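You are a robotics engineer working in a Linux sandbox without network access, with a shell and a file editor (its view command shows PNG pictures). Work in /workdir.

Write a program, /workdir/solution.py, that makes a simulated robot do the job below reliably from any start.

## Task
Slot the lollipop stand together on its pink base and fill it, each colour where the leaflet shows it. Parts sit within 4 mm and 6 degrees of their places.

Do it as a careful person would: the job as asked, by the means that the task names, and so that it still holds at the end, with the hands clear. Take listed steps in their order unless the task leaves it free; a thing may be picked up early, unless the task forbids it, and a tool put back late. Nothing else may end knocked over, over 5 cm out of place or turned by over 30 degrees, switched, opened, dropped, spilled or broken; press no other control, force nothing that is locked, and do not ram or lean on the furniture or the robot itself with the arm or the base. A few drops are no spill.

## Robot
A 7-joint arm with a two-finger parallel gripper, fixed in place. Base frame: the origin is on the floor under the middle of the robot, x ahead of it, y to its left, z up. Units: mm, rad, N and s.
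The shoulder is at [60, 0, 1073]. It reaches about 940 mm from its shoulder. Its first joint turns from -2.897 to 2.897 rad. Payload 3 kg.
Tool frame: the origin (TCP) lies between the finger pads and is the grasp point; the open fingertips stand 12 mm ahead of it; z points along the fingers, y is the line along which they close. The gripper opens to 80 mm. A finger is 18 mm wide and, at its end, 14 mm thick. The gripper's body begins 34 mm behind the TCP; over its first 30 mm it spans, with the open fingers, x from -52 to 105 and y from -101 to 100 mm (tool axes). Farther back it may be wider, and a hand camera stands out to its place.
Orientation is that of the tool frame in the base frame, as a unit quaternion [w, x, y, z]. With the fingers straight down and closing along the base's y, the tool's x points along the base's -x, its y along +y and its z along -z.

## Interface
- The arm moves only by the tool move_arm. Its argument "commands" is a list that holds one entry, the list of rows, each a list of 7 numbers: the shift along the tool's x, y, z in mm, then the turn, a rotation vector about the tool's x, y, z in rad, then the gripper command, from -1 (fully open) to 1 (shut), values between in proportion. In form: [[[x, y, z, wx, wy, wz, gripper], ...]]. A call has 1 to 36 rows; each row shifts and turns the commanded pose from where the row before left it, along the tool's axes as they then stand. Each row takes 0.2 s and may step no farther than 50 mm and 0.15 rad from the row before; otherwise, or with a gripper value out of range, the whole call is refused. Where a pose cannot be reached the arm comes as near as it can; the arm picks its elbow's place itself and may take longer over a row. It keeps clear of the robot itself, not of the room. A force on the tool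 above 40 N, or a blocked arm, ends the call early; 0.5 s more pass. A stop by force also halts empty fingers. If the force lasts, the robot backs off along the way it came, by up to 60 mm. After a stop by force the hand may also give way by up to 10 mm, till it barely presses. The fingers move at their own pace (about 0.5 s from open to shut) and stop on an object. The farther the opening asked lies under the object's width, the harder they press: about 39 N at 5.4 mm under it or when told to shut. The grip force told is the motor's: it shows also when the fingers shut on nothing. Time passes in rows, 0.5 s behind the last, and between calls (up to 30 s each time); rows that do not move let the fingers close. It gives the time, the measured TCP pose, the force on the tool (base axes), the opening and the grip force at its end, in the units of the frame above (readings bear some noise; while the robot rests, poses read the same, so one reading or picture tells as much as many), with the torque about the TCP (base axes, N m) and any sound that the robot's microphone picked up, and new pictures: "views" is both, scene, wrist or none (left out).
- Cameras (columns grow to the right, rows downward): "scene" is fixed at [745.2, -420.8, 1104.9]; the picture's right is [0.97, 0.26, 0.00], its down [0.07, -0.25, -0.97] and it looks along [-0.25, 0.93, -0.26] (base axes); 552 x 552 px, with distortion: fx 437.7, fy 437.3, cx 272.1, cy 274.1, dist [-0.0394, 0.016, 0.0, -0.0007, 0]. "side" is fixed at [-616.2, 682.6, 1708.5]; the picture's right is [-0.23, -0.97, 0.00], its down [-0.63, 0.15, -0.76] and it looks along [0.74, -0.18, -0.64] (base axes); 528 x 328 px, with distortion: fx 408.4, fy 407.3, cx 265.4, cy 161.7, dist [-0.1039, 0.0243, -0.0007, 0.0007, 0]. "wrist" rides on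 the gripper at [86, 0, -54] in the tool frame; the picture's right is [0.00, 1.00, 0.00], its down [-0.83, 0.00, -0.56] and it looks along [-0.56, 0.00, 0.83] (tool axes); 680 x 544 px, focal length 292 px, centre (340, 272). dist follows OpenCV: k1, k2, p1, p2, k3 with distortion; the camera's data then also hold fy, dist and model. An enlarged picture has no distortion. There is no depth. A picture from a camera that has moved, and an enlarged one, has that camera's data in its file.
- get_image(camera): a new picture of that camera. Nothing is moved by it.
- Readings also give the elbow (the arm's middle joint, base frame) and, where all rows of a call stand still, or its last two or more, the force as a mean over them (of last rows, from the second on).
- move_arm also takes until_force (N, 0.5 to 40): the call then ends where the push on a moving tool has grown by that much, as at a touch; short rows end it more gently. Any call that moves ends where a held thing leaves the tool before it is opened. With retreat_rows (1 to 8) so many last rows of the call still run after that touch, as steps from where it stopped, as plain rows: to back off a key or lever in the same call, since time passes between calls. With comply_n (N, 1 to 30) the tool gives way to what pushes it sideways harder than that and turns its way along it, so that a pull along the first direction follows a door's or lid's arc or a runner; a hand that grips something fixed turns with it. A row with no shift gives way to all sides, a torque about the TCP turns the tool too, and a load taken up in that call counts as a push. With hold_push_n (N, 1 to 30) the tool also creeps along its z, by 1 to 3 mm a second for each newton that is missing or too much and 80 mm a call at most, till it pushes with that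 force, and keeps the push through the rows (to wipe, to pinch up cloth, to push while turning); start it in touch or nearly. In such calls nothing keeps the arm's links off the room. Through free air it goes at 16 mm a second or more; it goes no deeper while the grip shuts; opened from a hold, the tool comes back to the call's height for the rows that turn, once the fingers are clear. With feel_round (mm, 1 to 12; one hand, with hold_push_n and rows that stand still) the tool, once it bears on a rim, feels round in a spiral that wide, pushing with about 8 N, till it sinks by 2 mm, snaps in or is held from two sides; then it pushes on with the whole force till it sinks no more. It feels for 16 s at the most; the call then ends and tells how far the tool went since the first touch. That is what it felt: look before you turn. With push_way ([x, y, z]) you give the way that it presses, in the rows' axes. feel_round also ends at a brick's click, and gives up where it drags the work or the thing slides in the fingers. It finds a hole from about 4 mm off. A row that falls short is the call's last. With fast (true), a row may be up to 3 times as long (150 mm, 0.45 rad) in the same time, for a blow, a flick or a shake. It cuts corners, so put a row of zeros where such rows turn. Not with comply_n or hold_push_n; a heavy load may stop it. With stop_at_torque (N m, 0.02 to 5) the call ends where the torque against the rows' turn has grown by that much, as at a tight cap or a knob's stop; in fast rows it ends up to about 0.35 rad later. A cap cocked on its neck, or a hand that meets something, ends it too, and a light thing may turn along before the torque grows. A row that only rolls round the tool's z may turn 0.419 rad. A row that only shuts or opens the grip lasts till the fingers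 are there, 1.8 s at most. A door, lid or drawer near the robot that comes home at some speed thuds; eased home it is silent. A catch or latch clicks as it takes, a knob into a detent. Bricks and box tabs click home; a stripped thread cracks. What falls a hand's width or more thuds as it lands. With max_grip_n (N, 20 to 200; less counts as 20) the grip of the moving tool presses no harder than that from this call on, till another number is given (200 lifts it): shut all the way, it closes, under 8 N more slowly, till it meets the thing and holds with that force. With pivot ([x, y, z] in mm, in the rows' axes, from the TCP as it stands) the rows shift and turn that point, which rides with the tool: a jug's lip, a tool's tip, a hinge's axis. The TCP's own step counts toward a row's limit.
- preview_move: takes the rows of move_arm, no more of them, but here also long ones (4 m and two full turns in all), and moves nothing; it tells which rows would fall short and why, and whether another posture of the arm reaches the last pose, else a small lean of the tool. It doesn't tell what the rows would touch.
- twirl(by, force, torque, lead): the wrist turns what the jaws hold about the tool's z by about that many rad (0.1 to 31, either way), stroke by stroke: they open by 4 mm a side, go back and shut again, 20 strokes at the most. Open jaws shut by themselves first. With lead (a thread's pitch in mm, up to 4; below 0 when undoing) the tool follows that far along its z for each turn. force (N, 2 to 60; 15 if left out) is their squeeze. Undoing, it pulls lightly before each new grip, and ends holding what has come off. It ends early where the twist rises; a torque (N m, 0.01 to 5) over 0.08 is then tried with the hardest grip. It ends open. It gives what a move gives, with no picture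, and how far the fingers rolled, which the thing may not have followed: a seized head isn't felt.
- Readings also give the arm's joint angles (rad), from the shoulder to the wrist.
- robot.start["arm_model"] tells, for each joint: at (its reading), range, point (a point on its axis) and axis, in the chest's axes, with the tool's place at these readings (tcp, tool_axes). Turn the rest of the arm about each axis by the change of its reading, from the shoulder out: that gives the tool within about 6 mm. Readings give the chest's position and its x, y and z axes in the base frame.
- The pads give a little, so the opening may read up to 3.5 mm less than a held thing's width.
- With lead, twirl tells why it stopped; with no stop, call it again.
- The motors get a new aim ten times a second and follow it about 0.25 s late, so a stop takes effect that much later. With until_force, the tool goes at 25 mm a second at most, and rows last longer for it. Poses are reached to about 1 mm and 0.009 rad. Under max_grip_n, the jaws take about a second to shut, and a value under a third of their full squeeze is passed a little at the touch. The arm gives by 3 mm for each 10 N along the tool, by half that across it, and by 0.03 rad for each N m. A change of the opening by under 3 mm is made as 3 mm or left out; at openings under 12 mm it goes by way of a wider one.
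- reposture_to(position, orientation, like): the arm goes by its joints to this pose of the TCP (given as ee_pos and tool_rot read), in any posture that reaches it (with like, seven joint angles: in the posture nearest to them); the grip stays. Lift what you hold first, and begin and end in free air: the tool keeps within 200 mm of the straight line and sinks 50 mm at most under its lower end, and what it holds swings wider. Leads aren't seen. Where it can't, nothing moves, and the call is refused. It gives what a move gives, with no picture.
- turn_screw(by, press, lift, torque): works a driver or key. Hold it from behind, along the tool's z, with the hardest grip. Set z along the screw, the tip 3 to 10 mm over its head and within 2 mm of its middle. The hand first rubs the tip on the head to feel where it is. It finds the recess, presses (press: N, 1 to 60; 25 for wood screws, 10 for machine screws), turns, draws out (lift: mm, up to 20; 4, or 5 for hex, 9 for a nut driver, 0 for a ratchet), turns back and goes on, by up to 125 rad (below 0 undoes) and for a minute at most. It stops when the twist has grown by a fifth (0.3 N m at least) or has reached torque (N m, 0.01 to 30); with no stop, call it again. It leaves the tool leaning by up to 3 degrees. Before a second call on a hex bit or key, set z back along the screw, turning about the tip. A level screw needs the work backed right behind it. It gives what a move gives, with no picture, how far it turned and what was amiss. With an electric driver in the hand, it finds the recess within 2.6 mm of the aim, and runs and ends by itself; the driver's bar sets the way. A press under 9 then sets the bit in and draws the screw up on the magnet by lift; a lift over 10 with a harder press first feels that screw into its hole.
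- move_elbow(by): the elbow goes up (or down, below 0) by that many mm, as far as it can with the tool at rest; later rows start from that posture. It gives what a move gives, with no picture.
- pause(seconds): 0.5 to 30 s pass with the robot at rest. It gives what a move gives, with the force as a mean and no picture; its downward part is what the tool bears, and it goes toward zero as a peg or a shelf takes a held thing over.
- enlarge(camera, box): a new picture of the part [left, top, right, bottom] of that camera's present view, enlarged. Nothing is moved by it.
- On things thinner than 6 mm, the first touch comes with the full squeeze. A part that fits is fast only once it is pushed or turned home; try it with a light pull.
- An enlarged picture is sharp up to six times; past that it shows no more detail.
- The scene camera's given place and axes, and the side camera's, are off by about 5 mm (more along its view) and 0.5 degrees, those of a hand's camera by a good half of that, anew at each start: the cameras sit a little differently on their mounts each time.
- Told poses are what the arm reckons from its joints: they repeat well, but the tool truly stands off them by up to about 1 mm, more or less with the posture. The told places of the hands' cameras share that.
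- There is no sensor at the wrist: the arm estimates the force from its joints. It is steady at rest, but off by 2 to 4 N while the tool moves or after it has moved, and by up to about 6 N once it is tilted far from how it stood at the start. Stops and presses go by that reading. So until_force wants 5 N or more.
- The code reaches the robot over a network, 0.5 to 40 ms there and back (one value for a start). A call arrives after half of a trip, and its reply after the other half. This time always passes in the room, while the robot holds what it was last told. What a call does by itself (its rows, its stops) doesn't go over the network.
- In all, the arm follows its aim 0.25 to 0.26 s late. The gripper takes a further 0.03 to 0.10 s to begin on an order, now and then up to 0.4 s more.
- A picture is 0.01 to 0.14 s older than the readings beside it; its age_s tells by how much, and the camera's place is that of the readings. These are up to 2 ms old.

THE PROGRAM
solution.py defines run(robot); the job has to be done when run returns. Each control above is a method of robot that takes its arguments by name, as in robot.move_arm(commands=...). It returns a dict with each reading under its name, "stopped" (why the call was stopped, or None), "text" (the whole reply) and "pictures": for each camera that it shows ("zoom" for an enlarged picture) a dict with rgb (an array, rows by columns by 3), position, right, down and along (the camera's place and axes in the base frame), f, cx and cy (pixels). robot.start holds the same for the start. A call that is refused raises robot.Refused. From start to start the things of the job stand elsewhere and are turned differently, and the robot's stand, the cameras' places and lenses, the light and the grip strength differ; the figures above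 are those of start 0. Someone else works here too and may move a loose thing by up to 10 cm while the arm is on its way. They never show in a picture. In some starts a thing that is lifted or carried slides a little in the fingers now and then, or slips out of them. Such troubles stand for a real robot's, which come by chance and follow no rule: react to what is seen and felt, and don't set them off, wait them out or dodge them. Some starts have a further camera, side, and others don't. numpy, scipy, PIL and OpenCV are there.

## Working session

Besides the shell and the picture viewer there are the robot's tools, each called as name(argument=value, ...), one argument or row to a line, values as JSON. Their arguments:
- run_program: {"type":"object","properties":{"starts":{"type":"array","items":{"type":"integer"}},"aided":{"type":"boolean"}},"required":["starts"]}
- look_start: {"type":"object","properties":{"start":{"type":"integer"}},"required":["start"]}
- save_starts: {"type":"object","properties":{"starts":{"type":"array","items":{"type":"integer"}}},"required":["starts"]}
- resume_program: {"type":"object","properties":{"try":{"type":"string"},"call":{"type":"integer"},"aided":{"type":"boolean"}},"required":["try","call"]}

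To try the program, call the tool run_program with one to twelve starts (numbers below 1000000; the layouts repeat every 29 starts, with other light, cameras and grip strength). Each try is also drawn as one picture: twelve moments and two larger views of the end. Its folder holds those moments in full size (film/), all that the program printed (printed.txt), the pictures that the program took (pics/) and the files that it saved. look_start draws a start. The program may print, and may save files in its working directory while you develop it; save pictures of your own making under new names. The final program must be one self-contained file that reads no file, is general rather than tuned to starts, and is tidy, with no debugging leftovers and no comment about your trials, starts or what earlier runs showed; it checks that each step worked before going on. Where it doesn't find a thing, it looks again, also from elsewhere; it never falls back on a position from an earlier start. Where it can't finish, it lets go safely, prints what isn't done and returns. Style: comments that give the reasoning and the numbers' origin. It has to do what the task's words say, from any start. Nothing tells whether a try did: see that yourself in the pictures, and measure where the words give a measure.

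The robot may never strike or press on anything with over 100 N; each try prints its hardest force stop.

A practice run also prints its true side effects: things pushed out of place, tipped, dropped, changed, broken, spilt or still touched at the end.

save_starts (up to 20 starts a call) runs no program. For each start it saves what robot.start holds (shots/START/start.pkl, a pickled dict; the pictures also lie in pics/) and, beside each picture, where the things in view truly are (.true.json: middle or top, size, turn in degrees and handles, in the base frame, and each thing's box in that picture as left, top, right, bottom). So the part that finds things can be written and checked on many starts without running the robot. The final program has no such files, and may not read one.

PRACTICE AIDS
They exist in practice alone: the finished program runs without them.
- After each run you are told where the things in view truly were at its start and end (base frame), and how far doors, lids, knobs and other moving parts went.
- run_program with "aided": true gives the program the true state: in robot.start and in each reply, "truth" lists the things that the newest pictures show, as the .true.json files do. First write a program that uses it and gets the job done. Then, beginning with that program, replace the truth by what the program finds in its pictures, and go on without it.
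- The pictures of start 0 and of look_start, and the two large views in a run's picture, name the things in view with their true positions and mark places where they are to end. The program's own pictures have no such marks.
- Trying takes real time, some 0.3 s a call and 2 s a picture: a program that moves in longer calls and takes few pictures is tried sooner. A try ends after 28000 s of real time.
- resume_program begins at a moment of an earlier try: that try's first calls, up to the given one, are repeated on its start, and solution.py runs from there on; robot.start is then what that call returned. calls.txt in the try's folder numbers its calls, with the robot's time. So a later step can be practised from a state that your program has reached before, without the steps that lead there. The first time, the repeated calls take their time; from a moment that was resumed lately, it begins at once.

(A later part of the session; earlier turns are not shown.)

```bash
cd /workdir && sed -n 1,300p src/i_job.py
```

```text
# ---------------------------------------------------------------------------------------------------------------------
# The job
# ---------------------------------------------------------------------------------------------------------------------

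TOUCH = 9.0  # N; the force reading is off by up to 4 N on the move
AWKWARD = 4.5  # a dearer grip than this is so cramped that the thing is better laid elsewhere first
PATIENCE = 30  # steps without a further place being filled


class Job:
    def __init__(self, robot):
        self.arm, self.scene, self.stand = Arm(robot), Scene(), None
        self.held, self.hold = None, None  # the thing in the hand and its pose in the tool frame
        self.sag = 0  # how much lower than that it may hang
        self.pick, self.origin = None, None  # how and from what pose it was taken
        self.to_blame = []  # the posture to blame if something now goes wrong
        self.trouble = None  # the last Retry, until things have been looked at again
        self.unseen = []  # the places that the last inspection could not judge
        self.way_is_clear = self.approved = False

    def planner(self, but=(), also=()):
        things = [thing for thing in (*self.scene.things, *also) if thing not in (*but, self.held)]
        return Planner(self.arm.kinematics, self.scene, things)

    @property
    def base(self):
        return self.scene.all(BASE)[0]

    def loose(self, shape):
        return [thing for thing in self.scene.all(shape) if thing not in self.stand.things]

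    def lost(self, thing, why):
        """Forgets a thing whose place is no longer known, and gives the Retry that has it looked for."""
        self.scene.things.remove(thing)
        return Retry(f"the {thing.shape.name} {why}")

    # Moving ----------------------------------------------------------------------------------------------------------

    def check_hold(self):
        if self.held:
            self.held.pose = self.arm.tool @ self.hold
            if self.arm.opening < 0.4 * self.pick.width:
                thing, self.held = self.held, None
                raise self.lost(thing, "has slipped out")

    def move(self, goal, **options):
        self.arm.move(goal, **options)
        self.check_hold()

    def travel(self, posture):
        balls = hand_balls(round(self.arm.opening))
        if self.held:
            load = self.held.shape.balls
            sagging = inv(self.arm.tool) @ raised(self.held.pose, -self.sag)
            balls = np.vstack([balls, np.c_[carry(sagging, load[:, :3]), load[:, 3]]])
        self.to_blame, planner = [posture], self.planner()
        for leg in planner.route(self.arm.posture, posture, balls, bool(self.held)):
            self.arm.swing_through(leg)
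            if not self.arm.stopped and (self.arm.short or np.abs(self.arm.posture - leg[-1]).max() > 0.35):
                self.arm.reposture(leg[-1], planner.headroom(self.arm.posture, leg[-1], balls))
            self.check_hold()
            if self.arm.short:
                raise Retry("the arm was stopped on its way")

    # Looking ---------------------------------------------------------------------------------------------------------

    def look_down(self, point, yaw=0, tilt=0.1):
        """A list of one view of a point, or of none. It is taken from over shoulder height, above all on a table."""
        shoulder, planner = self.arm.kinematics.shoulder, self.planner()
        out = (point - shoulder) * [1, 1, 0]
        for radius in np.arange(np.clip(norm(out), 520, 850), 400, -40):
            tool = (shift(shoulder + radius * unit(out) + 30 * Z) @ turn((heading(out) + yaw * DEG) * Z)
                    @ shift((330 * tilt - 150) * X) @ turn(tilt * Y) @ DOWN)  # the point is then in mid picture
            reach = planner.for_arm(planner.for_hand(backed(tool, -STAND_OFF), 66, 0))
            if reach.cost < AWKWARD:
                with contextlib.suppress(NoWay):
                    self.travel(reach.empty)
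                    self.to_blame = []
                    return [self.arm.look()]
        return []

    def look_round(self, point):
        """Views of a point from the left, from above and from the right."""
        return self.look_down(point, -80, 0.2) + self.look_down(point, 0, 0.5) + self.look_down(point, 80, 0.2)

    def beside(self, point, degrees, radius=600):
        """A point at a handy distance from the shoulder, that much further round it."""
        shoulder = self.arm.kinematics.shoulder
        return shoulder + radius * level(heading(point - shoulder) + degrees * DEG)

    def find_base(self):
        """Looks round for the base, first where the room camera sees pink. Learns the camera's place and the table."""
        overview, first = View(self.arm.picture("scene"), Camera()), self.arm.tool[:3, 3]
        for _, middle, _ in blobs(overview, "pink", 7)[:1]:
            first = overview.at_height(middle, self.arm.kinematics.shoulder[2] - 300)  # at about a table's height
        for aside in (0, 30, -30, 60, -60, 90, -90, 120, -120):
            for eye, direction in base_rays(self.arm.balance_white(self.look_down(self.beside(first, aside)))):
                middle = eye + 400 * direction / max(-direction[2], 0.3)
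                views = [view for aside in (-50, -25, 0, 25) for view in self.look_down(self.beside(middle, aside))]
                views = self.arm.balance_white(views + self.look_round(middle))
                rays = base_rays(views)
                middle = meeting_point(rays) if len(rays) > 1 else middle
                for top in Plan(views, middle, 200, middle[2]).matches(["pink"], rectangle(236, 156),
                                                                       rectangle(276, 196))[:1]:
                    base = Thing(BASE, raised(top, -BASE_HEIGHT))
                    for _ in range(2):
                        fit = calibrate(self.arm.camera, base, views)
                        base.pose = fit.pose
                    if fit.good:
                        self.scene.things, self.scene.table_height = [base], base.pose[2, 3]
                        self.scene.table_outline = Plan(views, middle, 900, base.pose[2, 3]).table_outline()
                        return views
                    self.arm.camera.offset = np.eye(4)
        raise Stuck("the pink base was not found")

    def complete_scene(self, views):
        """Finds what is not known yet, looking from further places for as long as something is missing."""
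        self.scene.find_missing(views)
        for aside, radius in ((-25, 700), (20, 700), (-50, 600), (0, 500), (45, 600), (0, 850)):
            if not self.scene.missing():
                break
            views = views[-3:] + self.look_round(self.beside(self.base.middle, aside, radius))
            self.scene.find_missing(views)

    def survey(self):
        self.arm.set_fingers(80)
        views = self.find_base()
        self.complete_scene(views)
        for leaflet in self.scene.all(LEAFLET):
            rows = read_leaflet(leaflet, views) or read_leaflet(leaflet, self.look_round(carry(leaflet.pose, 150 * X)))
            if rows:
                self.choose_front(rows)
                self.stand = Stand(self.base, rows)
                return
        raise Stuck("the leaflet could not be read")

    def choose_front(self, rows):
        """The base is the same both ways round. The stand faces the arm or the lollipops, unless it is cramped so."""
        sweets = [thing.middle for thing in self.scene.things if isinstance(thing.shape, Lollipop)]
        front = unit(self.arm.kinematics.shoulder - self.base.middle)
        front += sum(0.1 * unit(sweet - self.base.middle) for sweet in sweets)
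        parts = [thing for thing in self.scene.things if isinstance(thing.shape, Part)]

        def cost(pose):
            stand = Stand(Thing(BASE, pose), rows)
            return 2.5 * (pose[:3, 1] @ front > 0) + max(
                self.planner(parts, stand.coming(place)).ease_of(place.shape, stand.due(place))
                for place in stand.places if isinstance(place.shape, Lollipop))

        self.base.pose = min(alike_poses(BASE, self.base.pose), key=cost)

    def look_again(self):
        """Forgets whatever is no longer where it was, and finds it anew."""
        self.arm.set_fingers(80)
        views = self.trouble.views + self.look_round(self.arm.tool[:3, 3])
        if not self.stand.fit(views, self.scene):
            views += self.look_round(self.base.middle)
            self.stand.find(views, self.scene)
        for thing in [thing for thing in self.scene.things if thing not in self.stand.things]:
            fit = fit_things([thing], views, 2, 0.02, boxes_of(self.scene.things, [thing]))
            if self.scene.gone(thing, thing.pose, views) or (fit.samples > 60 and not fit.good):
                self.scene.things.remove(thing)
            elif fit.support > 0.7 and apart(fit.pose, thing.pose)[0] > 5:  # more than such far views err by
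                thing.pose = fit.pose
        for place in self.stand.empty()[:1]:  # a part that slipped out may have fallen into its place
            if place.shape.name in self.scene.missing():
                place.thing = Thing(place.shape, self.stand.due(place))
                if (self.stand.sits(place, views, self.scene)
                        and self.stand.sits(place, self.look_round(self.base.middle), self.scene)):
                    self.scene.things.append(place.thing)
                else:
                    place.thing = None
        self.complete_scene(views)
        self.trouble, self.way_is_clear = None, False

    def fit_stand(self, views):
        if not self.stand.fit(views, self.scene):
            raise Retry("the stand is not where it was")

    def fit_held(self, view, just_taken=False):
        """Measures the thing's pose in the hand, if it is seen. It can slide and pivot along the pads, not across."""
        shape, tool, screens = self.held.shape, self.arm.tool, boxes_of(self.scene.things, [self.held])
        by_ball = self.pick.width == BALL_WIDTH  # a ball turns every way, but cannot go far and still be held
        turns, views = np.array([0.04] * 3 if by_ball else [0.01, 0.03, 0.01]), [view]

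        def fit_from(pose, doubt):
            along = 2 * (min(doubt, 0.75) if by_ball else doubt)
            deeper = 0.1 * along if shape is CARD and view in views else along  # edge on, it shows little of its depth
            return fit_things([Thing(shape, pose)], views, (along, 1, deeper), turns * doubt, screens, tool)

        fit = fit_from(self.held.pose, 1 if just_taken else 0.15)
        if fit.support < 0.7 and shape is CARD:
            corner = min(carry(self.held.pose, shape.balls[:, :3]), key=lambda point: view.project(point)[1])
            views = self.arm.look_closely(view, [corner, tool[:3, 3]])
            fit = fit_from(self.held.pose, 0.5)
        if fit.support < 0.7 and not (by_ball and self.hold[0, 2] > 0.3):  # a stick that points away shows too little
            down = unit(carry(turn(-turn_of(tool)), -Z) * [1, 0, 1])
            slides, pivots, twists = (((0, 5), range(-54, 55, 18), (0, -14, 14)) if by_ball
                                      else (range(0, 41, 4), range(-30, 31, 3), (0,)))
            guesses = np.array([tool @ shift(slide * down) @ turn(pivot * DEG * Y) @ turn(twist * DEG * Z) @ self.hold
                                for slide in slides for pivot in pivots for twist in twists])
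            if not by_ball:
                filled = colour_share(views, carry_each(guesses, shape.inside), shape.colour, [])
                guesses = [*guesses[len(pivots) // 2::len(pivots)], *guesses[np.argsort(-filled)[:24:2]]]
            fits = [fit_from(self.held.pose, 1)] + [fit_from(fit_from(pose, 3).pose, 1) for pose in guesses]
            least = max(0.7, fit.support + 0.15) if fit.good else 0.55  # hiding edges must not pass for seeing them
            fit = max((other for other in fits if other.good and other.support > least and other.seen > fit.seen + 5),
                      key=lambda other: other.support + other.closeness, default=fit)
        if fit.good and by_ball:  # how far off its tip is has to be told from sizes, so a pixel's error counts
            views = self.arm.look_closely(view, carry(fit.pose, [BALL_RADIUS * Z, -STICK_END * Z]))
            fit = max(fit_from(fit.pose, 0.5), fit, key=lambda other: other.good and other.support > 0.55)
        if fit.good:
            self.held.pose, self.hold = fit.pose, inv(tool) @ fit.pose
        seen = fit.good or fit.share > 0.6  # most of its edges, though not all that a measurement needs
        self.sag = shape.sag if seen else 60
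        return seen

    # Taking and leaving ----------------------------------------------------------------------------------------------

    def approach(self, thing, reach):
        self.arm.set_fingers(reach.gap)
        self.travel(reach.empty)
        tool = reach.tool
        for distance in (20, 0):  # it may be moved at any time, so it is looked at before each leg
            view = self.arm.look()
            fit = self.scene.locate(thing, [view], (2.5, 2.5, 0.7), (0.015, 0.015, 0.04))
            if fit.support < 0.7:
                fit = max(fit, self.scene.locate(thing, [view], 4, 0.08), key=lambda fit: fit.closeness * fit.good)
            change = fit.pose @ inv(thing.pose)
            seen = fit.good and (fit.support > 0.85 or not self.scene.gone(thing, fit.pose, [view]))
            thing.pose = fit.pose if seen else thing.pose
            if not seen or apart(change @ tool, tool)[0] > 7:  # farther than the room that a grip is planned with
                self.move(backed(tool))
                raise Retry(f"the {thing.shape.name} is not where it was", view)
            tool = shift(carry(change, tool[:3, 3])) @ turn(turn_of(change) * Z) @ shift(-tool[:3, 3]) @ tool
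            self.move(backed(tool, distance), step=5, until_force=TOUCH)
            if apart(self.arm.tool, backed(tool, distance))[0] > 4:
                self.move(backed(tool))
                raise Retry(f"something is in the way to the {thing.shape.name}")

    def take(self, thing, pick):
        self.approach(thing, pick)
        self.arm.set_fingers(0)
        if abs(self.arm.opening - pick.width) > min(4, 0.6 * pick.width):
            self.arm.set_fingers(pick.gap)
            self.move(backed(self.arm.aim))
            raise Retry(f"the fingers missed the {thing.shape.name}")
        self.held, self.hold, self.pick, self.origin = thing, inv(self.arm.tool) @ thing.pose, pick, thing.pose
        self.move(raised(self.arm.aim, pick.rise), step=8)
        gripped = inv(self.hold)[:3, 3]
        self.fit_held(self.arm.look(), just_taken=True)
        if norm(carry(self.hold, gripped)) > (4 if thing.shape is CARD else 9):
            self.leave_at(self.origin @ inv(self.hold), pick.gap)
            raise Retry(f"the {thing.shape.name} has slid in the fingers")

    def release(self, gap):
        self.held.pose, self.held = self.arm.tool @ self.hold, None
        self.arm.set_fingers(self.arm.opening + 0.3)  # takes the squeeze off before the pads part from it
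        self.arm.set_fingers(gap)
        self.move(backed(self.arm.aim), step=8)

    def bring_over(self, pose):
        """Carries the held thing to above a pose, and sets the hand anew if it slides. Gives the reach and a view."""
        shape, goals = self.held.shape, alike_poses(self.held.shape, pose)
        for _ in range(4):
            feet = carry(self.hold, shape.feet)
            drop = self.planner().delivery(shape, self.hold, self.pick.width, goals, self.arm.posture)
            if drop.cost >= IMPOSSIBLE:
                break
            self.travel(drop.laden)
            view = self.arm.look()
            self.fit_held(view)
            if norm(carry(self.hold, shape.feet) - feet, axis=1).max() < 8:
                return drop, view
        return None, None

    def leave_at(self, tool, gap):
        """Goes down towards a pose of the hand until the held thing is borne, and lets go."""
        self.move(raised(tool, max(0, self.arm.tool[2, 3] - tool[2, 3])))
        self.move(raised(tool, -30), step=2.5, until_force=TOUCH)
        self.move(raised(self.arm.tool, 0.3))  # takes the strain off it
        self.release(gap)

    def put_down(self, *spots):
        """Sets the held thing down: at a given spot if that can be done, else at a free one or where it came from."""
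        thing = self.held
        free = () if thing.shape in (SIDE, CARD) else itertools.islice(self.planner().free_spots(thing), 40)
        for spot in itertools.chain(spots, (spot for _, spot in free), [self.origin]):
            drop, _ = self.bring_over(spot)
            if drop:
                return self.leave_at(nearest_alike(thing.shape, spot, thing.pose) @ inv(self.hold), drop.gap)
        self.travel(self.pick.laden)
        self.leave_at(self.pick.tool, self.pick.gap)
        raise self.lost(thing, "has turned in the fingers")

    # Slotting in -----------------------------------------------------------------------------------------------------

    def misfit(self, goal):
        """How far each foot of the held thing is from its place."""
        return carry(self.held.pose, self.held.shape.feet) - carry(goal, self.held.shape.feet)
```

```bash
cd /workdir && sed -n 300,580p src/i_job.py
```

```text
        return carry(self.held.pose, self.held.shape.feet) - carry(goal, self.held.shape.feet)

    def goal_of(self, place):
        return nearest_alike(place.shape, self.stand.opening(place), self.held.pose)

    def sight(self):
        """Measures the held thing and the stand in one picture, so that the camera's errors cancel."""
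        view = self.arm.look()
        if not self.fit_held(view):
            raise Retry(f"the {self.held.shape.name} is not seen in the hand")
        if self.held.shape is not SIDE:  # a side this low hides its slot, so the measurement from higher up stands
            self.fit_stand([view])

    def hover(self, place, aside):
        """Brings the feet just over their place. The hand turns only in steps of half a degree, so that comes first."""
        lift = shift(aside + (place.shape.entry + 4) * Z)
        for _ in range(3):
            self.move(lift @ self.goal_of(place) @ inv(self.hold), step=8)
            self.sight()
            above = lift @ self.goal_of(place)
            uneven = np.ptp(self.misfit(above), axis=0).max()
            if uneven < 1.5 and np.all(np.less(apart(self.held.pose, above), (5, 1.5 * DEG))):
                break
        for _ in range(3):
            off = self.misfit(above).mean(0)
            if np.all(np.abs(off) < [0.55, 0.55, 1.5]):
                break
            self.move(shift(-off) @ self.arm.aim, step=5)

    def lower(self, place):
        """Goes down until something is felt, and tells how far from its place each foot then is."""
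        self.move(raised(self.arm.aim, -self.misfit(self.goal_of(place))[:, 2].mean() - 6), step=2, until_force=TOUCH)
        self.sight()
        return self.misfit(self.goal_of(place))

    def seat(self, place):
        drop, view = self.bring_over(self.stand.due(place))
        if not drop:
            raise Retry(f"the grip does not suit the {place.name}")
        self.fit_stand([view])
        way = np.cross(Z, self.arm.tool[:3, 1])  # along the line of sight, where a picture tells least
        for aside in (0, 1, -1, 2, -2):
            self.hover(place, aside * place.shape.play * way)
            sideways, heights = np.split(self.lower(place), [2], axis=1)
            strained = norm(sideways, axis=1).max() > 4 * place.shape.play  # a part that jams pushes the frame aside
            if -4 < heights.max() < place.shape.home and not strained:
                break
            if place.shape is CARD and heights.max() > 1.5 * CARD_NOTCH:  # only a prong of a fork stops it so high
                way = self.base.pose[:3, 1]
            self.move(raised(self.arm.aim, place.shape.entry + 4 - heights.min()))
        else:
            self.move(raised(self.arm.aim, drop.rise - place.shape.entry))
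            raise Retry(f"the {place.name} does not go in")
        tool = raised(self.arm.tool, 0.3)
        if isinstance(place.shape, Lollipop):  # let go upright, it would topple at random
            pivot = shift((self.held.pose @ FULCRUM)[:3, 3])
            leaning = (self.base.pose @ turn(FORWARD_LEAN * X))[:3, 2]
            tool = pivot @ swing(self.held.pose[:3, 2], leaning) @ inv(pivot) @ tool
        self.move(tool, step=2)
        place.thing = self.held
        self.release(drop.gap)
        place.thing.pose = nearest_alike(place.shape, place.thing.pose, self.stand.due(place))
        self.check_seat(place)

    def check_seat(self, place):
        views = [self.arm.look()]
        if not (self.stand.fit(views, self.scene) and self.stand.sits(place, views, self.scene)):
            self.inspect()

    def straighten_lollipop(self, place):
        """Rolls a lollipop along its row to the middle of its hole, between fingers that close to just its width.
        Only one that also has to be tipped to the front is gripped, since letting go of a grip can knock it over."""
        planner, along, lean = self.planner([place.thing]), self.base.pose[:3, 0], self.stand.lean(place)
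        angle = FORWARD_LEAN + FULL_LEAN * lean[1] / max(3, *np.abs(lean))  # a ball 3 mm off has fallen against a wall
        pivot = self.stand.opening(place) @ FULCRUM
        tipping, width, reaches = pivot @ turn(max(0, angle) * X) @ inv(pivot), BALL_WIDTH + abs(lean[0]), []
        for tool in tools_round(place.thing.pose[:3, 3] - lean[0] / 2 * along, heading(along), range(0, 61, 12)):
            for roll in range(-30, 31, 15):  # slanting fingers also press the ball down: a last resort for a far hole
                grip = backed(tool @ turn(roll * DEG * X), BALL_AHEAD)
                askew = 1 - abs(grip[:3, 1] @ along)
                if askew < 0.15:
                    cost = 10 * askew + abs(roll) / 4 + planner.for_hand(tipping @ grip, width, 0).cost
                    reaches.append(planner.for_arm(planner.for_hand(grip, width, 0, cost), self.arm.posture))
        reach = cheapest(reaches)[0]
        if reach.cost >= IMPOSSIBLE:
            return
        self.arm.set_fingers(reach.gap)
        self.travel(reach.empty)
        self.fit_stand([self.arm.look()])
        self.move(reach.tool, step=5, until_force=TOUCH)
        lean[0] *= -0.15  # a little past the middle, since the tip stays behind in its corner
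        ball = self.stand.opening(place)[:3, 3] + self.base.pose[:3, :2] @ lean
        self.move(self.arm.aim @ shift(carry(inv(self.arm.tool), ball) * Y), step=2)
        if angle > 0:
            self.arm.set_fingers(0)
            self.move(tipping @ self.arm.aim, step=1.5, until_force=TOUCH)
        self.arm.set_fingers((self.arm.opening if angle > 0 else 2 * BALL_RADIUS) + 0.3)
        self.arm.set_fingers(reach.gap - 4)
        self.move(backed(tipping @ reach.tool), step=8)
        self.check_seat(place)

    def straighten_side(self, place):
        """Stands a side up between the fingers. They stop 2 mm short of it, since letting go of a grip can tip it."""
        due, planner, reaches = self.stand.due(place), self.planner(), []
        for angle, roll, lean in itertools.product((0, 180), range(-30, 31, 15), range(-48, 49, 16)):
            slant = np.sin(abs(roll) * DEG)  # a far side is reached only with the fingers slanting across it
            pads = (due @ shift(POST_X, 0, SIDE_HEIGHT - 11 - 12 * slant) @ turn(angle * DEG * Z) @ DOWN
                    @ turn(roll * DEG * X) @ turn(lean * DEG * Y))
            reach = planner.for_hand(backed(pads, 3), 30 + 50 * slant, 0, (lean / 30) ** 2 + 6 * slant)
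            reaches.append(planner.for_arm(reach, self.arm.posture))
        reach = cheapest(reaches)[0]
        if reach.cost >= IMPOSSIBLE:
            return
        self.arm.set_fingers(reach.gap)
        self.travel(reach.empty)
        self.move(reach.tool, step=5, until_force=TOUCH)
        x, y, z = np.abs(due[:3, 1] @ reach.tool[:3, :3])
        self.arm.set_fingers((10 + 18 * (x + z)) / y)  # leaves 10 mm between the nearest corners of the 18 mm pads
        self.arm.robot.pause(seconds=1)
        self.arm.set_fingers(reach.gap)
        self.move(backed(reach.tool))
        self.fit_stand([self.arm.look()])

    def straighten_frame(self, place):
        """Once the card joins the sides, they lean as one. The shut fingers push the card's end back to its place."""
        card = self.stand.due(self.stand.card)
        out = card[:3, 0] * np.sign(place.thing.pose[:3, 2] @ card[:3, 0])
        corner, planner = carry(card, CARD_HEIGHT * Z) + 108 * out, self.planner()
        reaches = []
        for angle, roll, lean in itertools.product((0, 180), range(-45, 46, 15), range(0, 46, 15)):
            face = shift(corner + 25 * out) @ turn(heading(out) * Z) @ turn(lean * DEG * Y) @ turn(roll * DEG * X)
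            tool = face @ shift(9 * X) @ turn(angle * DEG * Z) @ DOWN  # 25 mm out is twice as far as the card can lean
            reaches.append(planner.for_arm(planner.for_hand(tool, 0, 0, (roll / 30) ** 2 + (lean / 30) ** 2),
                                           self.arm.posture))
        reach = cheapest(reaches)[0]
        if reach.cost < IMPOSSIBLE:
            self.arm.set_fingers(0)
            self.travel(reach.empty)
            for tool in (reach.tool, shift(-24 * out) @ reach.tool, reach.tool):
                self.move(tool, step=2.5, until_force=TOUCH)
            self.move(backed(reach.tool))
            self.inspect()

    # The steps -------------------------------------------------------------------------------------------------------

    def push_out(self, thing):
        """Slides or rolls a lollipop away from what keeps the fingers off it, if that can be done."""
        reach, stroke = self.planner([thing]).pushing(thing)
        if reach.cost < IMPOSSIBLE:
            self.approach(thing, reach)
            self.move(shift(stroke) @ self.arm.aim, step=2.5, until_force=TOUCH)
            self.move(shift(-3 * unit(stroke)) @ self.arm.aim)
            self.move(backed(self.arm.aim))
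            raise self.lost(thing, "had to be pushed into the open")

    def lay_elsewhere(self, thing, place):
        """Lays a thing where it can be taken when its place's turn has come. False if no way to do so is found."""
        planner = self.planner([thing])
        picks = cheapest(map(planner.for_arm, planner.picks(thing, grips_to_shift(thing))))[:12] or [Reach()]
        if picks[0].cost > AWKWARD + 1 and isinstance(thing.shape, Lollipop) and place.pushes_left:
            place.pushes_left -= 1
            self.push_out(thing)
        pick, spot = planner.shifting(thing, picks, self.stand.due(place),
                                      self.planner([thing], self.stand.coming(place)))
        if spot is not None:
            self.take(thing, pick)
            self.put_down(spot)
        return spot is not None

    def clear_the_way(self):
        """Goes through the job in thought. What the growing stand would put out of reach is laid elsewhere now."""
        used = []
        for place in self.stand.empty():
            goal, coming = self.stand.due(place), self.stand.coming(place)
            costs = {thing: self.planner([thing, *used], coming).fitting(thing, goal).cost
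                     for thing in self.loose(place.shape) if thing not in used}
            for thing in sorted(costs, key=costs.get)[:1]:
                used.append(thing)
                if costs[thing] > AWKWARD:
                    self.lay_elsewhere(thing, place)
        self.way_is_clear = True

    def fill(self, place):
        picks = {thing: self.planner([thing]).fitting(thing, self.stand.due(place))
                 for thing in self.loose(place.shape)}
        thing = min(picks, key=lambda thing: picks[thing].cost, default=None)
        if picks and picks[thing].cost < IMPOSSIBLE:
            self.take(thing, picks[thing])
            self.seat(place)
        elif not any(self.lay_elsewhere(thing, place) for thing in picks):
            why = f"the {place.shape.name} cannot be {'reached' if picks else 'found'}"
            if place.searches_left:
                place.searches_left -= 1
                for thing in picks:  # it may only have been seen wrongly
                    self.scene.things.remove(thing)
                raise Retry(why)
            self.stand.put_off(place, why)

    def inspect(self):
        """Looks at the stand from all round. A part that bears others sits right if they do."""
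        self.arm.set_fingers(80)
        views = self.look_round(self.base.middle)
        self.fit_stand(views)
        filled, self.unseen = [place for place in self.stand.places if place.thing], []
        for place in [place for place in filled if not any(place in other.bearers for other in filled)]:
            sits = self.stand.sits(place, views, self.scene)
            if sits is None:  # from further in front, the card hides less
                in_front = place.thing.middle - 80 * self.base.pose[:3, 1]
                sits = self.stand.sits(place, views + self.look_round(in_front), self.scene)
            if sits is None:
                self.unseen.append(place)
            elif not sits:
                place.thing = None
                raise Retry(f"the {place.name} does not sit right", *views)

    def step(self):
        if self.held:
            self.put_down()
        elif not self.stand:
            self.survey()
        elif self.trouble:
            self.look_again()
        elif self.stand.to_straighten():
            place = self.stand.to_straighten()[0]
            place.nudges_left -= 1
            if place.shape is not SIDE:
                self.straighten_lollipop(place)
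            elif self.stand.card.thing:
                self.straighten_frame(place)
            else:
                self.straighten_side(place)
        elif not self.way_is_clear:
            self.clear_the_way()
        elif self.stand.empty():
            self.fill(self.stand.empty()[0])
        else:
            self.inspect()
            self.approved = not self.stand.to_straighten()

    def do(self):
        fewest, steps = np.inf, 0
        while not self.approved:
            try:
                self.step()
            except Retry as trouble:
                print("Trying again:", trouble)
                self.trouble = trouble
                self.arm.kinematics.failed += self.to_blame
            steps += 1
            if self.stand and len(self.stand.empty()) < fewest:
                fewest, steps, self.arm.kinematics.failed = len(self.stand.empty()), 0, []
            if steps > PATIENCE:
                raise Stuck("the same step keeps failing")

    def let_go(self):
        """Sets down what is held, by touch where it is if there is no better way, and takes the hand clear."""
        with contextlib.suppress(Retry, Stuck):
            if self.held:
                self.put_down()
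        with contextlib.suppress(Retry):
            if self.held:
                lowest = carry(self.held.pose, self.held.shape.balls[:, :3])[:, 2].min()
                self.move(raised(self.arm.aim, self.scene.table_height - lowest), step=5, until_force=TOUCH)
                self.release(self.pick.gap)


def run(robot):
    job = Job(robot)
    try:
        job.do()
    except (Stuck, robot.Refused) as trouble:
        job.let_go()
        print("Not finished:", trouble)
    for place in job.stand.places if job.stand else ():
        if not place.thing:
            print(f"The {place.name} is not in place.")
        elif place in job.unseen:
            print(f"The {place.name} could not be checked.")
        elif job.stand.leans(place):
            print(f"The {place.name} may lean too far.")
```

```bash
cd /workdir && cat src/c_shapes.py && cat tools.py && cat runs/071_start5078/calls.txt | tail -100
```

```text
# ---------------------------------------------------------------------------------------------------------------------
# The kit. Sizes are measured in enlarged pictures of the parts. Each part's origin is the middle of its underside, with
# x along its length; a lollipop's is the middle of its ball, with the stick pointing down.
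# ---------------------------------------------------------------------------------------------------------------------

BASE_HEIGHT, SLOT_X, SLOT_DEPTH = 24.0, 92.0, 14.0
SIDE_HEIGHT, POST_X, POST_WIDTH, FORK_X, FORK_FLOOR = 175.0, 48.5, 33.0, 48.0, 150.0
SEATS = ((6.0, 85.0), (-42.0, 40.0))  # middle and height of a side's back and front seat for a rail
LIP_HEIGHT = 10.0
RAIL_WIDTH, RAIL_HEIGHT, RAIL_NOTCH, HOLE_XS, HOLE_DEPTH = 30.0, 22.0, 5.0, (-56.0, 0.0, 56.0), 18.0
CARD_HEIGHT, CARD_THICKNESS, CARD_NOTCH = 92.0, 3.0, 12.0
BALL_RADIUS, FRILL_RADIUS, STICK_RADIUS, STICK_START, STICK_END = 13.6, 6.2, 1.97, 22.3, 77.5
GROOVE_YS, GROOVE_FLOOR, HOLDER_HEIGHT = (-44.0, 0.0, 44.0), 6.0, 26.0
SHEET = shift(5 * Z) @ turn(-30 * DEG * X)  # the A3 sheet on its easel: x to the reader's right, z up the page
FLAVOURS = ("red", "yellow", "green")


def edge(start, end, normal_a, normal_b):
    """Samples of a convex edge: rows of place, direction and the normals of the two faces that meet in it."""
    start, end = np.array(start, float), np.array(end, float)
    count = int(max(2, 2.5 * np.sqrt(norm(end - start))))  # short edges get more than their share: they fix the ends
    places = start + np.outer((np.arange(count) + 1) / (count + 1), end - start)
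    return np.hstack([places, np.tile(np.r_[unit(end - start), normal_a, normal_b], (count, 1))])


def prism(outline, thickness):
    """Edges of a panel in the xz plane, from its outline taken anticlockwise."""
    corners = np.insert(np.array(outline, float), 1, 0, axis=1)
    half, edges = thickness / 2 * Y, []
    for before, here, after in zip(np.roll(corners, 1, 0), corners, np.roll(corners, -1, 0)):
        behind, ahead = np.cross(Y, unit(here - before)), np.cross(Y, unit(after - here))
        edges += [edge(here + s * half, after + s * half, ahead, s * Y) for s in (1, -1)]
        if behind @ unit(after - here) < -0.4:  # a convex corner, and not a step of a rounding
            edges.append(edge(here - half, here + half, behind, ahead))
    return np.vstack(edges)


def slab(length, width, top, bottom=0):
    return prism([(-length / 2, bottom), (length / 2, bottom), (length / 2, top), (-length / 2, top)], width)


def notched(height, half_notch, depth, rounding=0):
    """Outline of a part, 216 mm long, whose two notches go over the sides."""
    notch = [(-half_notch, 0), (-half_notch, depth), (half_notch, depth), (half_notch, 0)]
    corner = [(108 - rounding * (1 - np.cos(angle)), height - rounding * (1 - np.sin(angle)))
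              for angle in np.linspace(0, np.pi / 2, 5 if rounding else 1)]
    return [(-108, 0), *[(at + x, z) for at in (-SLOT_X, SLOT_X) for x, z in notch], (108, 0),
            *corner, *[(-x, z) for x, z in corner[::-1]]]


def rim(corners, lean):
    """Edges round an opening, taken anticlockwise from above, whose wall leans out by that much from upright."""
    return np.vstack([edge(a, b, Z, np.cos(lean) * np.cross(Z, unit(b - a)) + np.sin(lean) * Z)
                      for a, b in zip(corners, np.roll(corners, -1, 0))])


class Shape:
    """What a kind of thing looks like (colour, edges) and what room it takes (boxes, balls)."""

    def __init__(self, name, colour, boxes, edges=None, least_score=1.2):
        self.name, self.colour, self.boxes, self.edges = name, colour, boxes, edges
        self.balls = balls_in(boxes, 8)
        self.inside = self.balls[::1 + len(self.balls) // 150, :3]
        self.least_score = least_score  # share of the edges seen plus share of the inside that has the colour

    def outline(self, eye):
        """Places, directions and outward normals of the edges that face the eye; creases have no outward normal."""
        places, directions, a, b = np.split(self.edges, 4, axis=1)
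        sees_a, sees_b = (((eye - places) * normal).sum(1) > 0 for normal in (a, b))
        shown = (sees_a | sees_b) & ~hidden(places, eye, self.boxes, grow=-0.11 * self.boxes[0][1].min())
        return places[shown], directions[shown], ((a + b) * (sees_a ^ sees_b)[:, None])[shown]


class Part(Shape):
    """A shape whose feet go into the stand, and find their way from play off.

    snags are the heights above their place at which the feet can meet something instead, from the first to the last.
    sag is about how far it can slide down in the fingers and still be held: it is carried that much higher.
    bias is how much too high it tends to be measured in the hand, which happens to a thing that is seen edge on.
    """

    def __init__(self, *shape, feet, snags, play, sag, bias=0):
        super().__init__(*shape)
        self.feet, self.play, self.sag = np.array(feet, float), play, sag
        self.entry, self.home = snags[0], 0.56 * snags[-1] + bias  # below home it is past the last snag


class Lollipop(Part):
    PROFILE = ([(18 - down, down, -1) for down in (9, 10.3, 11.6, 13)]  # radius, way down from the ball's middle, slope
               + [(0.44 * down - 3, down, 0.44) for down in (17, 19, 21)]
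               + [(STICK_RADIUS, down, 0) for down in np.linspace(STICK_START + 4, STICK_END - 4, 9)])

    def __init__(self, colour):
        super().__init__(colour + " lollipop", colour, [
            box(0, 0, 0, 0, 0, 0, BALL_RADIUS), box(0, 0, 0, 0, -18, -18, 7),
            box(0, 0, 0, 0, STICK_RADIUS - STICK_END, -STICK_START, STICK_RADIUS)],
            feet=[-STICK_END * Z], snags=[HOLE_DEPTH], play=2, sag=10)
        self.balls = balls_in(self.boxes, 3)
        self.inside = 9 * unit(np.array(list(itertools.product((-1, 0, 1), repeat=3))))

    def outline(self, eye):
        """The limbs of the ball, of the wrapper's neck and of the stick, the frill's rim and the stick's end."""
        across = unit(np.cross(Z, eye))
        around = np.arange(0, 360, 9)[:, None] * DEG
        lean = BALL_RADIUS / norm(eye)
        ring = np.cos(around) * across + np.sin(around) * np.cross(unit(eye), across)
        normals = np.sqrt(max(0, 1 - lean ** 2)) * ring + lean * unit(eye)
        rows = [np.r_[BALL_RADIUS * n, unit(np.cross(n, eye)), n] for n in normals if n[2] > -0.45]
        for (radius, down, flare), s in itertools.product(self.PROFILE, (1, -1)):
            facing = (radius - flare * (eye[2] + down)) / max(norm(eye[:2]), 1)  # where the eye's ray grazes the cone
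            if abs(facing) < 0.6:
                spoke = facing * np.cross(across, Z) + s * np.sqrt(1 - facing ** 2) * across
                rows.append(np.r_[radius * spoke - down * Z, unit(Z - flare * spoke), unit(spoke + flare * Z)])
        height = unit(eye + STICK_START * Z)[2]
        if abs(height) < 0.35:  # the crimped rim makes a clean line only when it is seen nearly edge on
            for angle in np.array([-55, -45, -35, -25, 25, 35, 45, 55]) * DEG:
                spoke = np.cos(angle) * np.copysign(1, height) * np.cross(across, Z) + np.sin(angle) * across
                rows.append(np.r_[FRILL_RADIUS * spoke - STICK_START * Z, np.cross(Z, spoke), -Z])
        end = (STICK_RADIUS - STICK_END) * Z
        beyond = -unit(np.cross(eye - end, across))
        for angle in np.linspace(-0.6, 0.6, 7):
            n = np.cos(angle) * beyond + np.sin(angle) * across
            rows.append(np.r_[end + STICK_RADIUS * n, unit(np.cross(n, eye - end)), n])
        places, directions, normals = np.split(np.array(rows), 3, axis=1)
        rays = unit(eye - places)
        behind_ball = (norm(np.cross(places, rays), axis=1) < BALL_RADIUS + 1) & ((places * rays).sum(1) < -5)
        return places[~behind_ball], directions[~behind_ball], normals[~behind_ball]


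BASE = Shape("base", "pink", [box(-118, 118, -78, 78, 0, BASE_HEIGHT)], np.vstack(
    [slab(236, 156, BASE_HEIGHT, 4)]  # it stands on feet
    + [rim(np.insert(rectangle(6.8, 131) + [x, 0], 2, BASE_HEIGHT - 0.8, axis=1), 0)
       for x in (-SLOT_X, SLOT_X)]))  # the dark of a slot begins below its chamfer
SIDE = Part("side", "wood", [
    box(-65, 65, -3, 3, 0, 40), box(-65, -57.5, -3, 3, 30, 50), box(-26.5, -10, -3, 3, 30, 50),
    box(-18, 65, -3, 3, 30, 85), box(-18, -9.5, -3, 3, 75, 95), box(21.5, 40, -3, 3, 75, 95),
    box(32, 65, -3, 3, 75, 150), box(32, 46, -3, 3, 140, 175), box(50, 65, -3, 3, 140, 175)], prism([
        (-65, 0), (65, 0), (65, 175), (51.7, 175), (50, 172), (50, 150), (46, 150), (46, 172), (44.3, 175), (32, 175),
        (32, 95), (23, 95), (21.5, 92.5), (21.5, 85), (-9.5, 85), (-9.5, 92.5), (-11, 95), (-18, 95), (-18, 50),
        (-25, 50), (-26.5, 47.5), (-26.5, 40), (-57.5, 40), (-57.5, 47.5), (-59, 50), (-65, 50)], 6),
    feet=[-65 * X, 65 * X], snags=[SLOT_DEPTH], play=1.5, sag=20)
RAIL = Part("rail", "white", [box(-108, 108, -15, 15, 0, RAIL_HEIGHT)], np.vstack(
    [prism(notched(RAIL_HEIGHT, 3.5, RAIL_NOTCH), RAIL_WIDTH)]
    + [rim(np.array([3.9 * level(a) + [x, 0, RAIL_HEIGHT] for a in np.arange(0, 360, 30) * DEG]), 45 * DEG)
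       for x in HOLE_XS]),
    feet=[-SLOT_X * X, SLOT_X * X], snags=[LIP_HEIGHT + RAIL_NOTCH, RAIL_NOTCH], play=1, sag=5)
CARD = Part("card", "blue", [box(-108, 108, -1.5, 1.5, 0, CARD_HEIGHT)],
            prism(notched(CARD_HEIGHT, 3.7, CARD_NOTCH, 4), CARD_THICKNESS), 0.65,
            feet=[-SLOT_X * X, SLOT_X * X], snags=[SIDE_HEIGHT - FORK_FLOOR + CARD_NOTCH, CARD_NOTCH],
            play=1, sag=15, bias=2.5)
HOLDER = Shape("panel holder", "wood", [box(-115, 115, -62, 62, 0, HOLDER_HEIGHT)],
               slab(230, 124, HOLDER_HEIGHT), 0.9)
BLOCK = Shape("drilled block", "wood", [box(-90, 90, -55, 55, 0, 28)], slab(180, 110, 28))
LEAFLET = Shape("leaflet", "white", moved(SHEET, [box(-210, 210, 0, 4, 0, 297)]),
                (slab(420, 1, 297).reshape(-1, 3) @ SHEET[:3, :3].T).reshape(-1, 12) + np.pad(SHEET[:3, 3], (0, 9)))
LOLLIPOPS = {colour: Lollipop(colour) for colour in FLAVOURS}
KIT = {LEAFLET: 1, SIDE: 2, RAIL: 2, CARD: 1, **dict.fromkeys(LOLLIPOPS.values(), 2)}


class Thing:
    """One thing on the table, in the hand or in the stand."""

    def __init__(self, shape, pose):
        self.shape, self.pose = shape, pose

    @property
    def boxes(self):
        return moved(self.pose, self.shape.boxes)

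    @property
    def middle(self):
        return carry(self.pose, self.shape.balls[:, :3].mean(0))


def rolled(pose, quarters):
    """A rail's pose, turned about its length by so many quarter turns."""
    return pose @ shift(RAIL_HEIGHT / 2 * Z) @ turn(quarters * np.pi / 2 * X) @ shift(-RAIL_HEIGHT / 2 * Z)


def quarters_over(thing):
    """By how many quarter turns a lying rail has rolled over."""
    x, y, z = thing.pose[2, :3]
    return round(np.arctan2(y, z) / (np.pi / 2)) if thing.shape is RAIL and abs(x) < 0.8 else 0


def lying(thing, height):
    """The nearest pose in which a thing lies on a level surface: on its underside, or on ball and stick's end."""
    up = Z
    if isinstance(thing.shape, Lollipop):
        dip = np.arcsin((BALL_RADIUS - STICK_RADIUS) / (STICK_END - STICK_RADIUS))
        up, height = np.cos(dip) * level(heading(thing.pose[:3, 2])) + np.sin(dip) * Z, height + BALL_RADIUS
    return shift(*thing.pose[:2, 3], height) @ swing(thing.pose[:3, 2], up) @ shift(-thing.pose[:3, 3]) @ thing.pose


def on_end(rail, height):
    """The hand is too wide to roll a rail back at the table. Stood on end, it can be taken by the right faces."""
    return shift(*rail.pose[:2, 3], height + 108) @ turn(np.pi / 2 * Y)


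def boxes_of(things, but=()):
    return [b for thing in things if thing not in but for b in thing.boxes]


import pickle,json,glob,numpy as np
def truth(s):
    th={}
    for f in sorted(glob.glob(f'/workdir/shots/{s}/pics/*.true.json')):
        for t in json.load(open(f))['things']:
            th[(t['name'],tuple(t.get('centre',t.get('top',[]))))]=t
    return [t for k,t in sorted(th.items())]
def start(s):
    return pickle.load(open(f'/workdir/shots/{s}/start.pkl','rb'))
def montage(files,out,cols=3,scale=1.0):
    import cv2
    ims=[cv2.imread(f) if isinstance(f,str) else f for f in files]
    ims=[cv2.resize(i,None,fx=scale,fy=scale,interpolation=cv2.INTER_AREA if scale<1 else cv2.INTER_CUBIC) if scale!=1 else i for i in ims]
    h=max(i.shape[0] for i in ims);w=max(i.shape[1] for i in ims)
    cols=min(cols,len(ims))
    W=np.zeros((h*((len(ims)+cols-1)//cols),w*cols,3),np.uint8)
    for k,i in enumerate(ims): W[(k//cols)*h:(k//cols)*h+i.shape[0],(k%cols)*w:(k%cols)*w+i.shape[1]]=i
    cv2.imwrite(out,W)
def proj(P,X):
    d=np.asarray(X,float)-P['position'];z=d@P['along']
    return np.stack([P['cx']+P['f']*(d@P['right'])/z,P['cy']+P['f']*(d@P['down'])/z],-1)
def rectify(P,o,a,b,ra,rb,k,grid=10):
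    import cv2
    A,B=np.meshgrid(np.arange(ra[0],ra[1],1/k),np.arange(rb[1],rb[0],-1/k))
    uv=(proj(P,o+A[...,None]*a+B[...,None]*b)-.5).astype(np.float32)
    im=cv2.remap(P['rgb'][...,::-1].copy(),uv[...,0],uv[...,1],cv2.INTER_CUBIC)
    if grid:
        ov=im.copy()
        for x in range(int(np.ceil(ra[0]/grid))*grid,int(ra[1]),grid):
            u=int(round((x-ra[0])*k));cv2.line(ov,(u,0),(u,im.shape[0]),(255,0,0),1)
            if x%(2*grid)==0:
                for t in(im,ov):cv2.putText(t,str(x),(u-8,10),0,.35,(0,255,255),1)
        for y in range(int(np.ceil(rb[0]/grid))*grid,int(rb[1]),grid):
            v=int(round((rb[1]-y)*k));cv2.line(ov,(0,v),(im.shape[1],v),(255,0,0),1)
            if y%(2*grid)==0:
                for t in(im,ov):cv2.putText(t,str(y),(0,v+3),0,.35,(0,255,255),1)
        im=cv2.addWeighted(im,.75,ov,.25,0)
    return im
def ld(f): return pickle.load(open(f,'rb'))
def src(parts='abcde'):
    return ''.join(open(f).read() for f in sorted(glob.glob('/workdir/src/*.py')) if f.split('/')[-1][0] in parts)
def load(parts='abcdefghij'):
    import importlib,sys
    open('/tmp/sol_mod.py','w').write(src(parts));sys.path.insert(0,'/tmp');return importlib.import_module('sol_mod')
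def overlay(M,view,things,scale=1):
    import cv2
    im=cv2.resize(np.ascontiguousarray(view.raw[...,::-1]),None,fx=scale,fy=scale,interpolation=cv2.INTER_CUBIC)
    for t in things:
        s=M.Sighting(view,t.shape,t.pose,M.boxes_of(things,[t]))
        for p,o in zip(s.pixels,s.on_outline): cv2.circle(im,tuple(np.int32(((p+.5)*scale-.5)*16)),14,(0,0,0) if o else (255,0,255),-1,cv2.LINE_AA,4)
    return im
def run_dir(s): return sorted(glob.glob(f'/workdir/runs/*_start{s}'))[-1] if '_' not in str(s) else f'/workdir/runs/{s}'
def logged(M,s,n):
    import cv2
    D=ld(f'{run_dir(s)}/v{n:03d}.pkl');cam=M.Camera();cam.gains,cam.offset=D['gains'],D['offset']
    v=M.View(dict(D['pic'],rgb=cv2.imdecode(D['png'],1)),cam,M.moved(D['tool'],[M.PALM]+M.finger_boxes(D['opening'])))
    sh={x.name:x for x in [M.BASE,M.SIDE,M.RAIL,M.CARD,M.HOLDER,M.BLOCK,M.LEAFLET,*M.LOLLIPOPS.values()]}
    th=[M.Thing(sh[a],p) for a,p,h in D['things']];D['held']=next((t for t,x in zip(th,D['things']) if x[2]),None)
    return v,th,D
def job_from(M,s,n):
    v,th,D=logged(M,s,n)
    class R: start=globals()['start'](0);Refused=Exception
    j=M.Job(R);j.scene.things=th;j.scene.table_height=D['h'];j.scene.table_outline=D['outline']
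    j.arm.posture=D['posture'];j.arm.tool=j.arm.aim=D['tool'];j.arm.camera=v.camera;j.arm.opening=D['opening']
    j.stand=M.Stand(j.base,(['green','red','yellow'],['red','yellow','green']))
    for p in j.stand.places:
        for t in j.scene.all(p.shape):
            if M.norm(t.middle-M.Thing(p.shape,j.stand.due(p)).middle)<10 and t is not D['held']: p.thing=t
    if D['held']: j.held=D['held'];j.hold=M.inv(D['tool'])@j.held.pose
    return j,v,D
def lib_job(M,s):
    D=ld('/workdir/dev/scenes.pkl')[s]
    class R: start=globals()['start'](0);Refused=Exception
    sh={x.name:x for x in [M.BASE,M.SIDE,M.RAIL,M.CARD,M.HOLDER,M.BLOCK,M.LEAFLET,*M.LOLLIPOPS.values()]}
    j=M.Job(R);j.scene.things=[M.Thing(sh[a],p) for a,p in D['things']];j.scene.table_height=D['h'];j.scene.table_outline=D['outline']
    j.stand=M.Stand(j.base,(['green','red','yellow'],['red','yellow','green']));return j
def pic_view(M,f,cam,opening=80):
    import cv2
    from scipy.spatial.transform import Rotation
    P=json.load(open(f)); P['rgb']=cv2.imread(f[:-4]+'png')[...,::-1].copy()
    v=M.View(P,cam)
    c2t=np.eye(4); c2t[:3,3]=[86,0,-54]; c2t[:3,:3]=Rotation.from_matrix(np.c_[[0,1,0],[-.8262,0,-.5635],[-.5635,0,.8262]]).as_matrix()
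    v.tool=v.told@M.inv(c2t);v.screens=M.moved(v.tool,[M.PALM,*M.finger_boxes(opening)]); return v
413 869.7 s move_arm
414 869.7 s get_image
415 888.1 s move_arm
416 890.5 s move_arm
417 892.8 s move_arm
418 895.2 s move_arm
419 895.2 s get_image
420 897.6 s move_arm
421 899.9 s move_arm
422 900.0 s get_image
423 902.4 s move_arm
424 904.7 s move_arm
425 904.7 s get_image
426 936.7 s move_arm
427 938.6 s move_arm
428 940.6 s move_arm
429 942.5 s move_arm
430 942.5 s get_image
431 945.0 s move_arm
432 947.3 s move_arm
433 947.3 s get_image
434 949.7 s move_arm
435 952.1 s move_arm
436 953.4 s reposture_to
437 953.5 s get_image
438 980.5 s move_arm
439 983.2 s move_arm
440 986.0 s move_arm
441 987.6 s reposture_to
442 990.3 s move_arm
443 990.3 s get_image
444 992.7 s move_arm
445 995.1 s move_arm
446 995.1 s get_image
447 997.5 s move_arm
448 999.9 s move_arm
449 999.9 s get_image
450 1015.0 s move_arm
451 1016.9 s move_arm
452 1018.9 s move_arm
453 1020.2 s reposture_to
454 1022.2 s move_arm
455 1022.2 s get_image
456 1024.6 s move_arm
457 1027.0 s move_arm
458 1027.0 s get_image
459 1029.4 s move_arm
460 1031.7 s move_arm
461 1031.8 s get_image
462 1046.0 s move_arm
463 1047.9 s move_arm
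464 1049.9 s move_arm
465 1051.2 s reposture_to
466 1053.1 s move_arm
467 1053.2 s get_image
468 1055.5 s move_arm
469 1057.9 s move_arm
470 1059.6 s reposture_to
471 1059.7 s get_image
472 1062.1 s move_arm
473 1064.4 s move_arm
474 1064.4 s get_image
475 1080.5 s move_arm
476 1083.2 s move_arm
477 1086.0 s move_arm
478 1088.5 s move_arm
479 1090.1 s move_arm
480 1090.1 s get_image
481 1091.7 s move_arm
482 1094.0 s move_arm
483 1096.4 s move_arm
484 1096.4 s get_image
485 1098.8 s move_arm
486 1101.2 s move_arm
487 1102.7 s move_arm
488 1102.7 s get_image
489 1123.2 s move_arm
490 1125.6 s move_arm
491 1128.0 s move_arm
492 1130.3 s move_arm
493 1132.7 s move_arm
494 1132.7 s get_image
495 1135.1 s move_arm
496 1137.5 s move_arm
497 1137.5 s get_image
498 1139.9 s move_arm
499 1142.2 s move_arm
500 1142.3 s get_image
501 1150.1 s move_arm
502 1152.5 s move_arm
503 1154.8 s move_arm
504 1156.2 s reposture_to
505 1158.6 s move_arm
506 1158.6 s get_image
507 1161.0 s move_arm
508 1163.4 s move_arm
509 1163.4 s get_image
510 1165.8 s move_arm
511 1168.2 s move_arm
512 1168.2 s get_image
```

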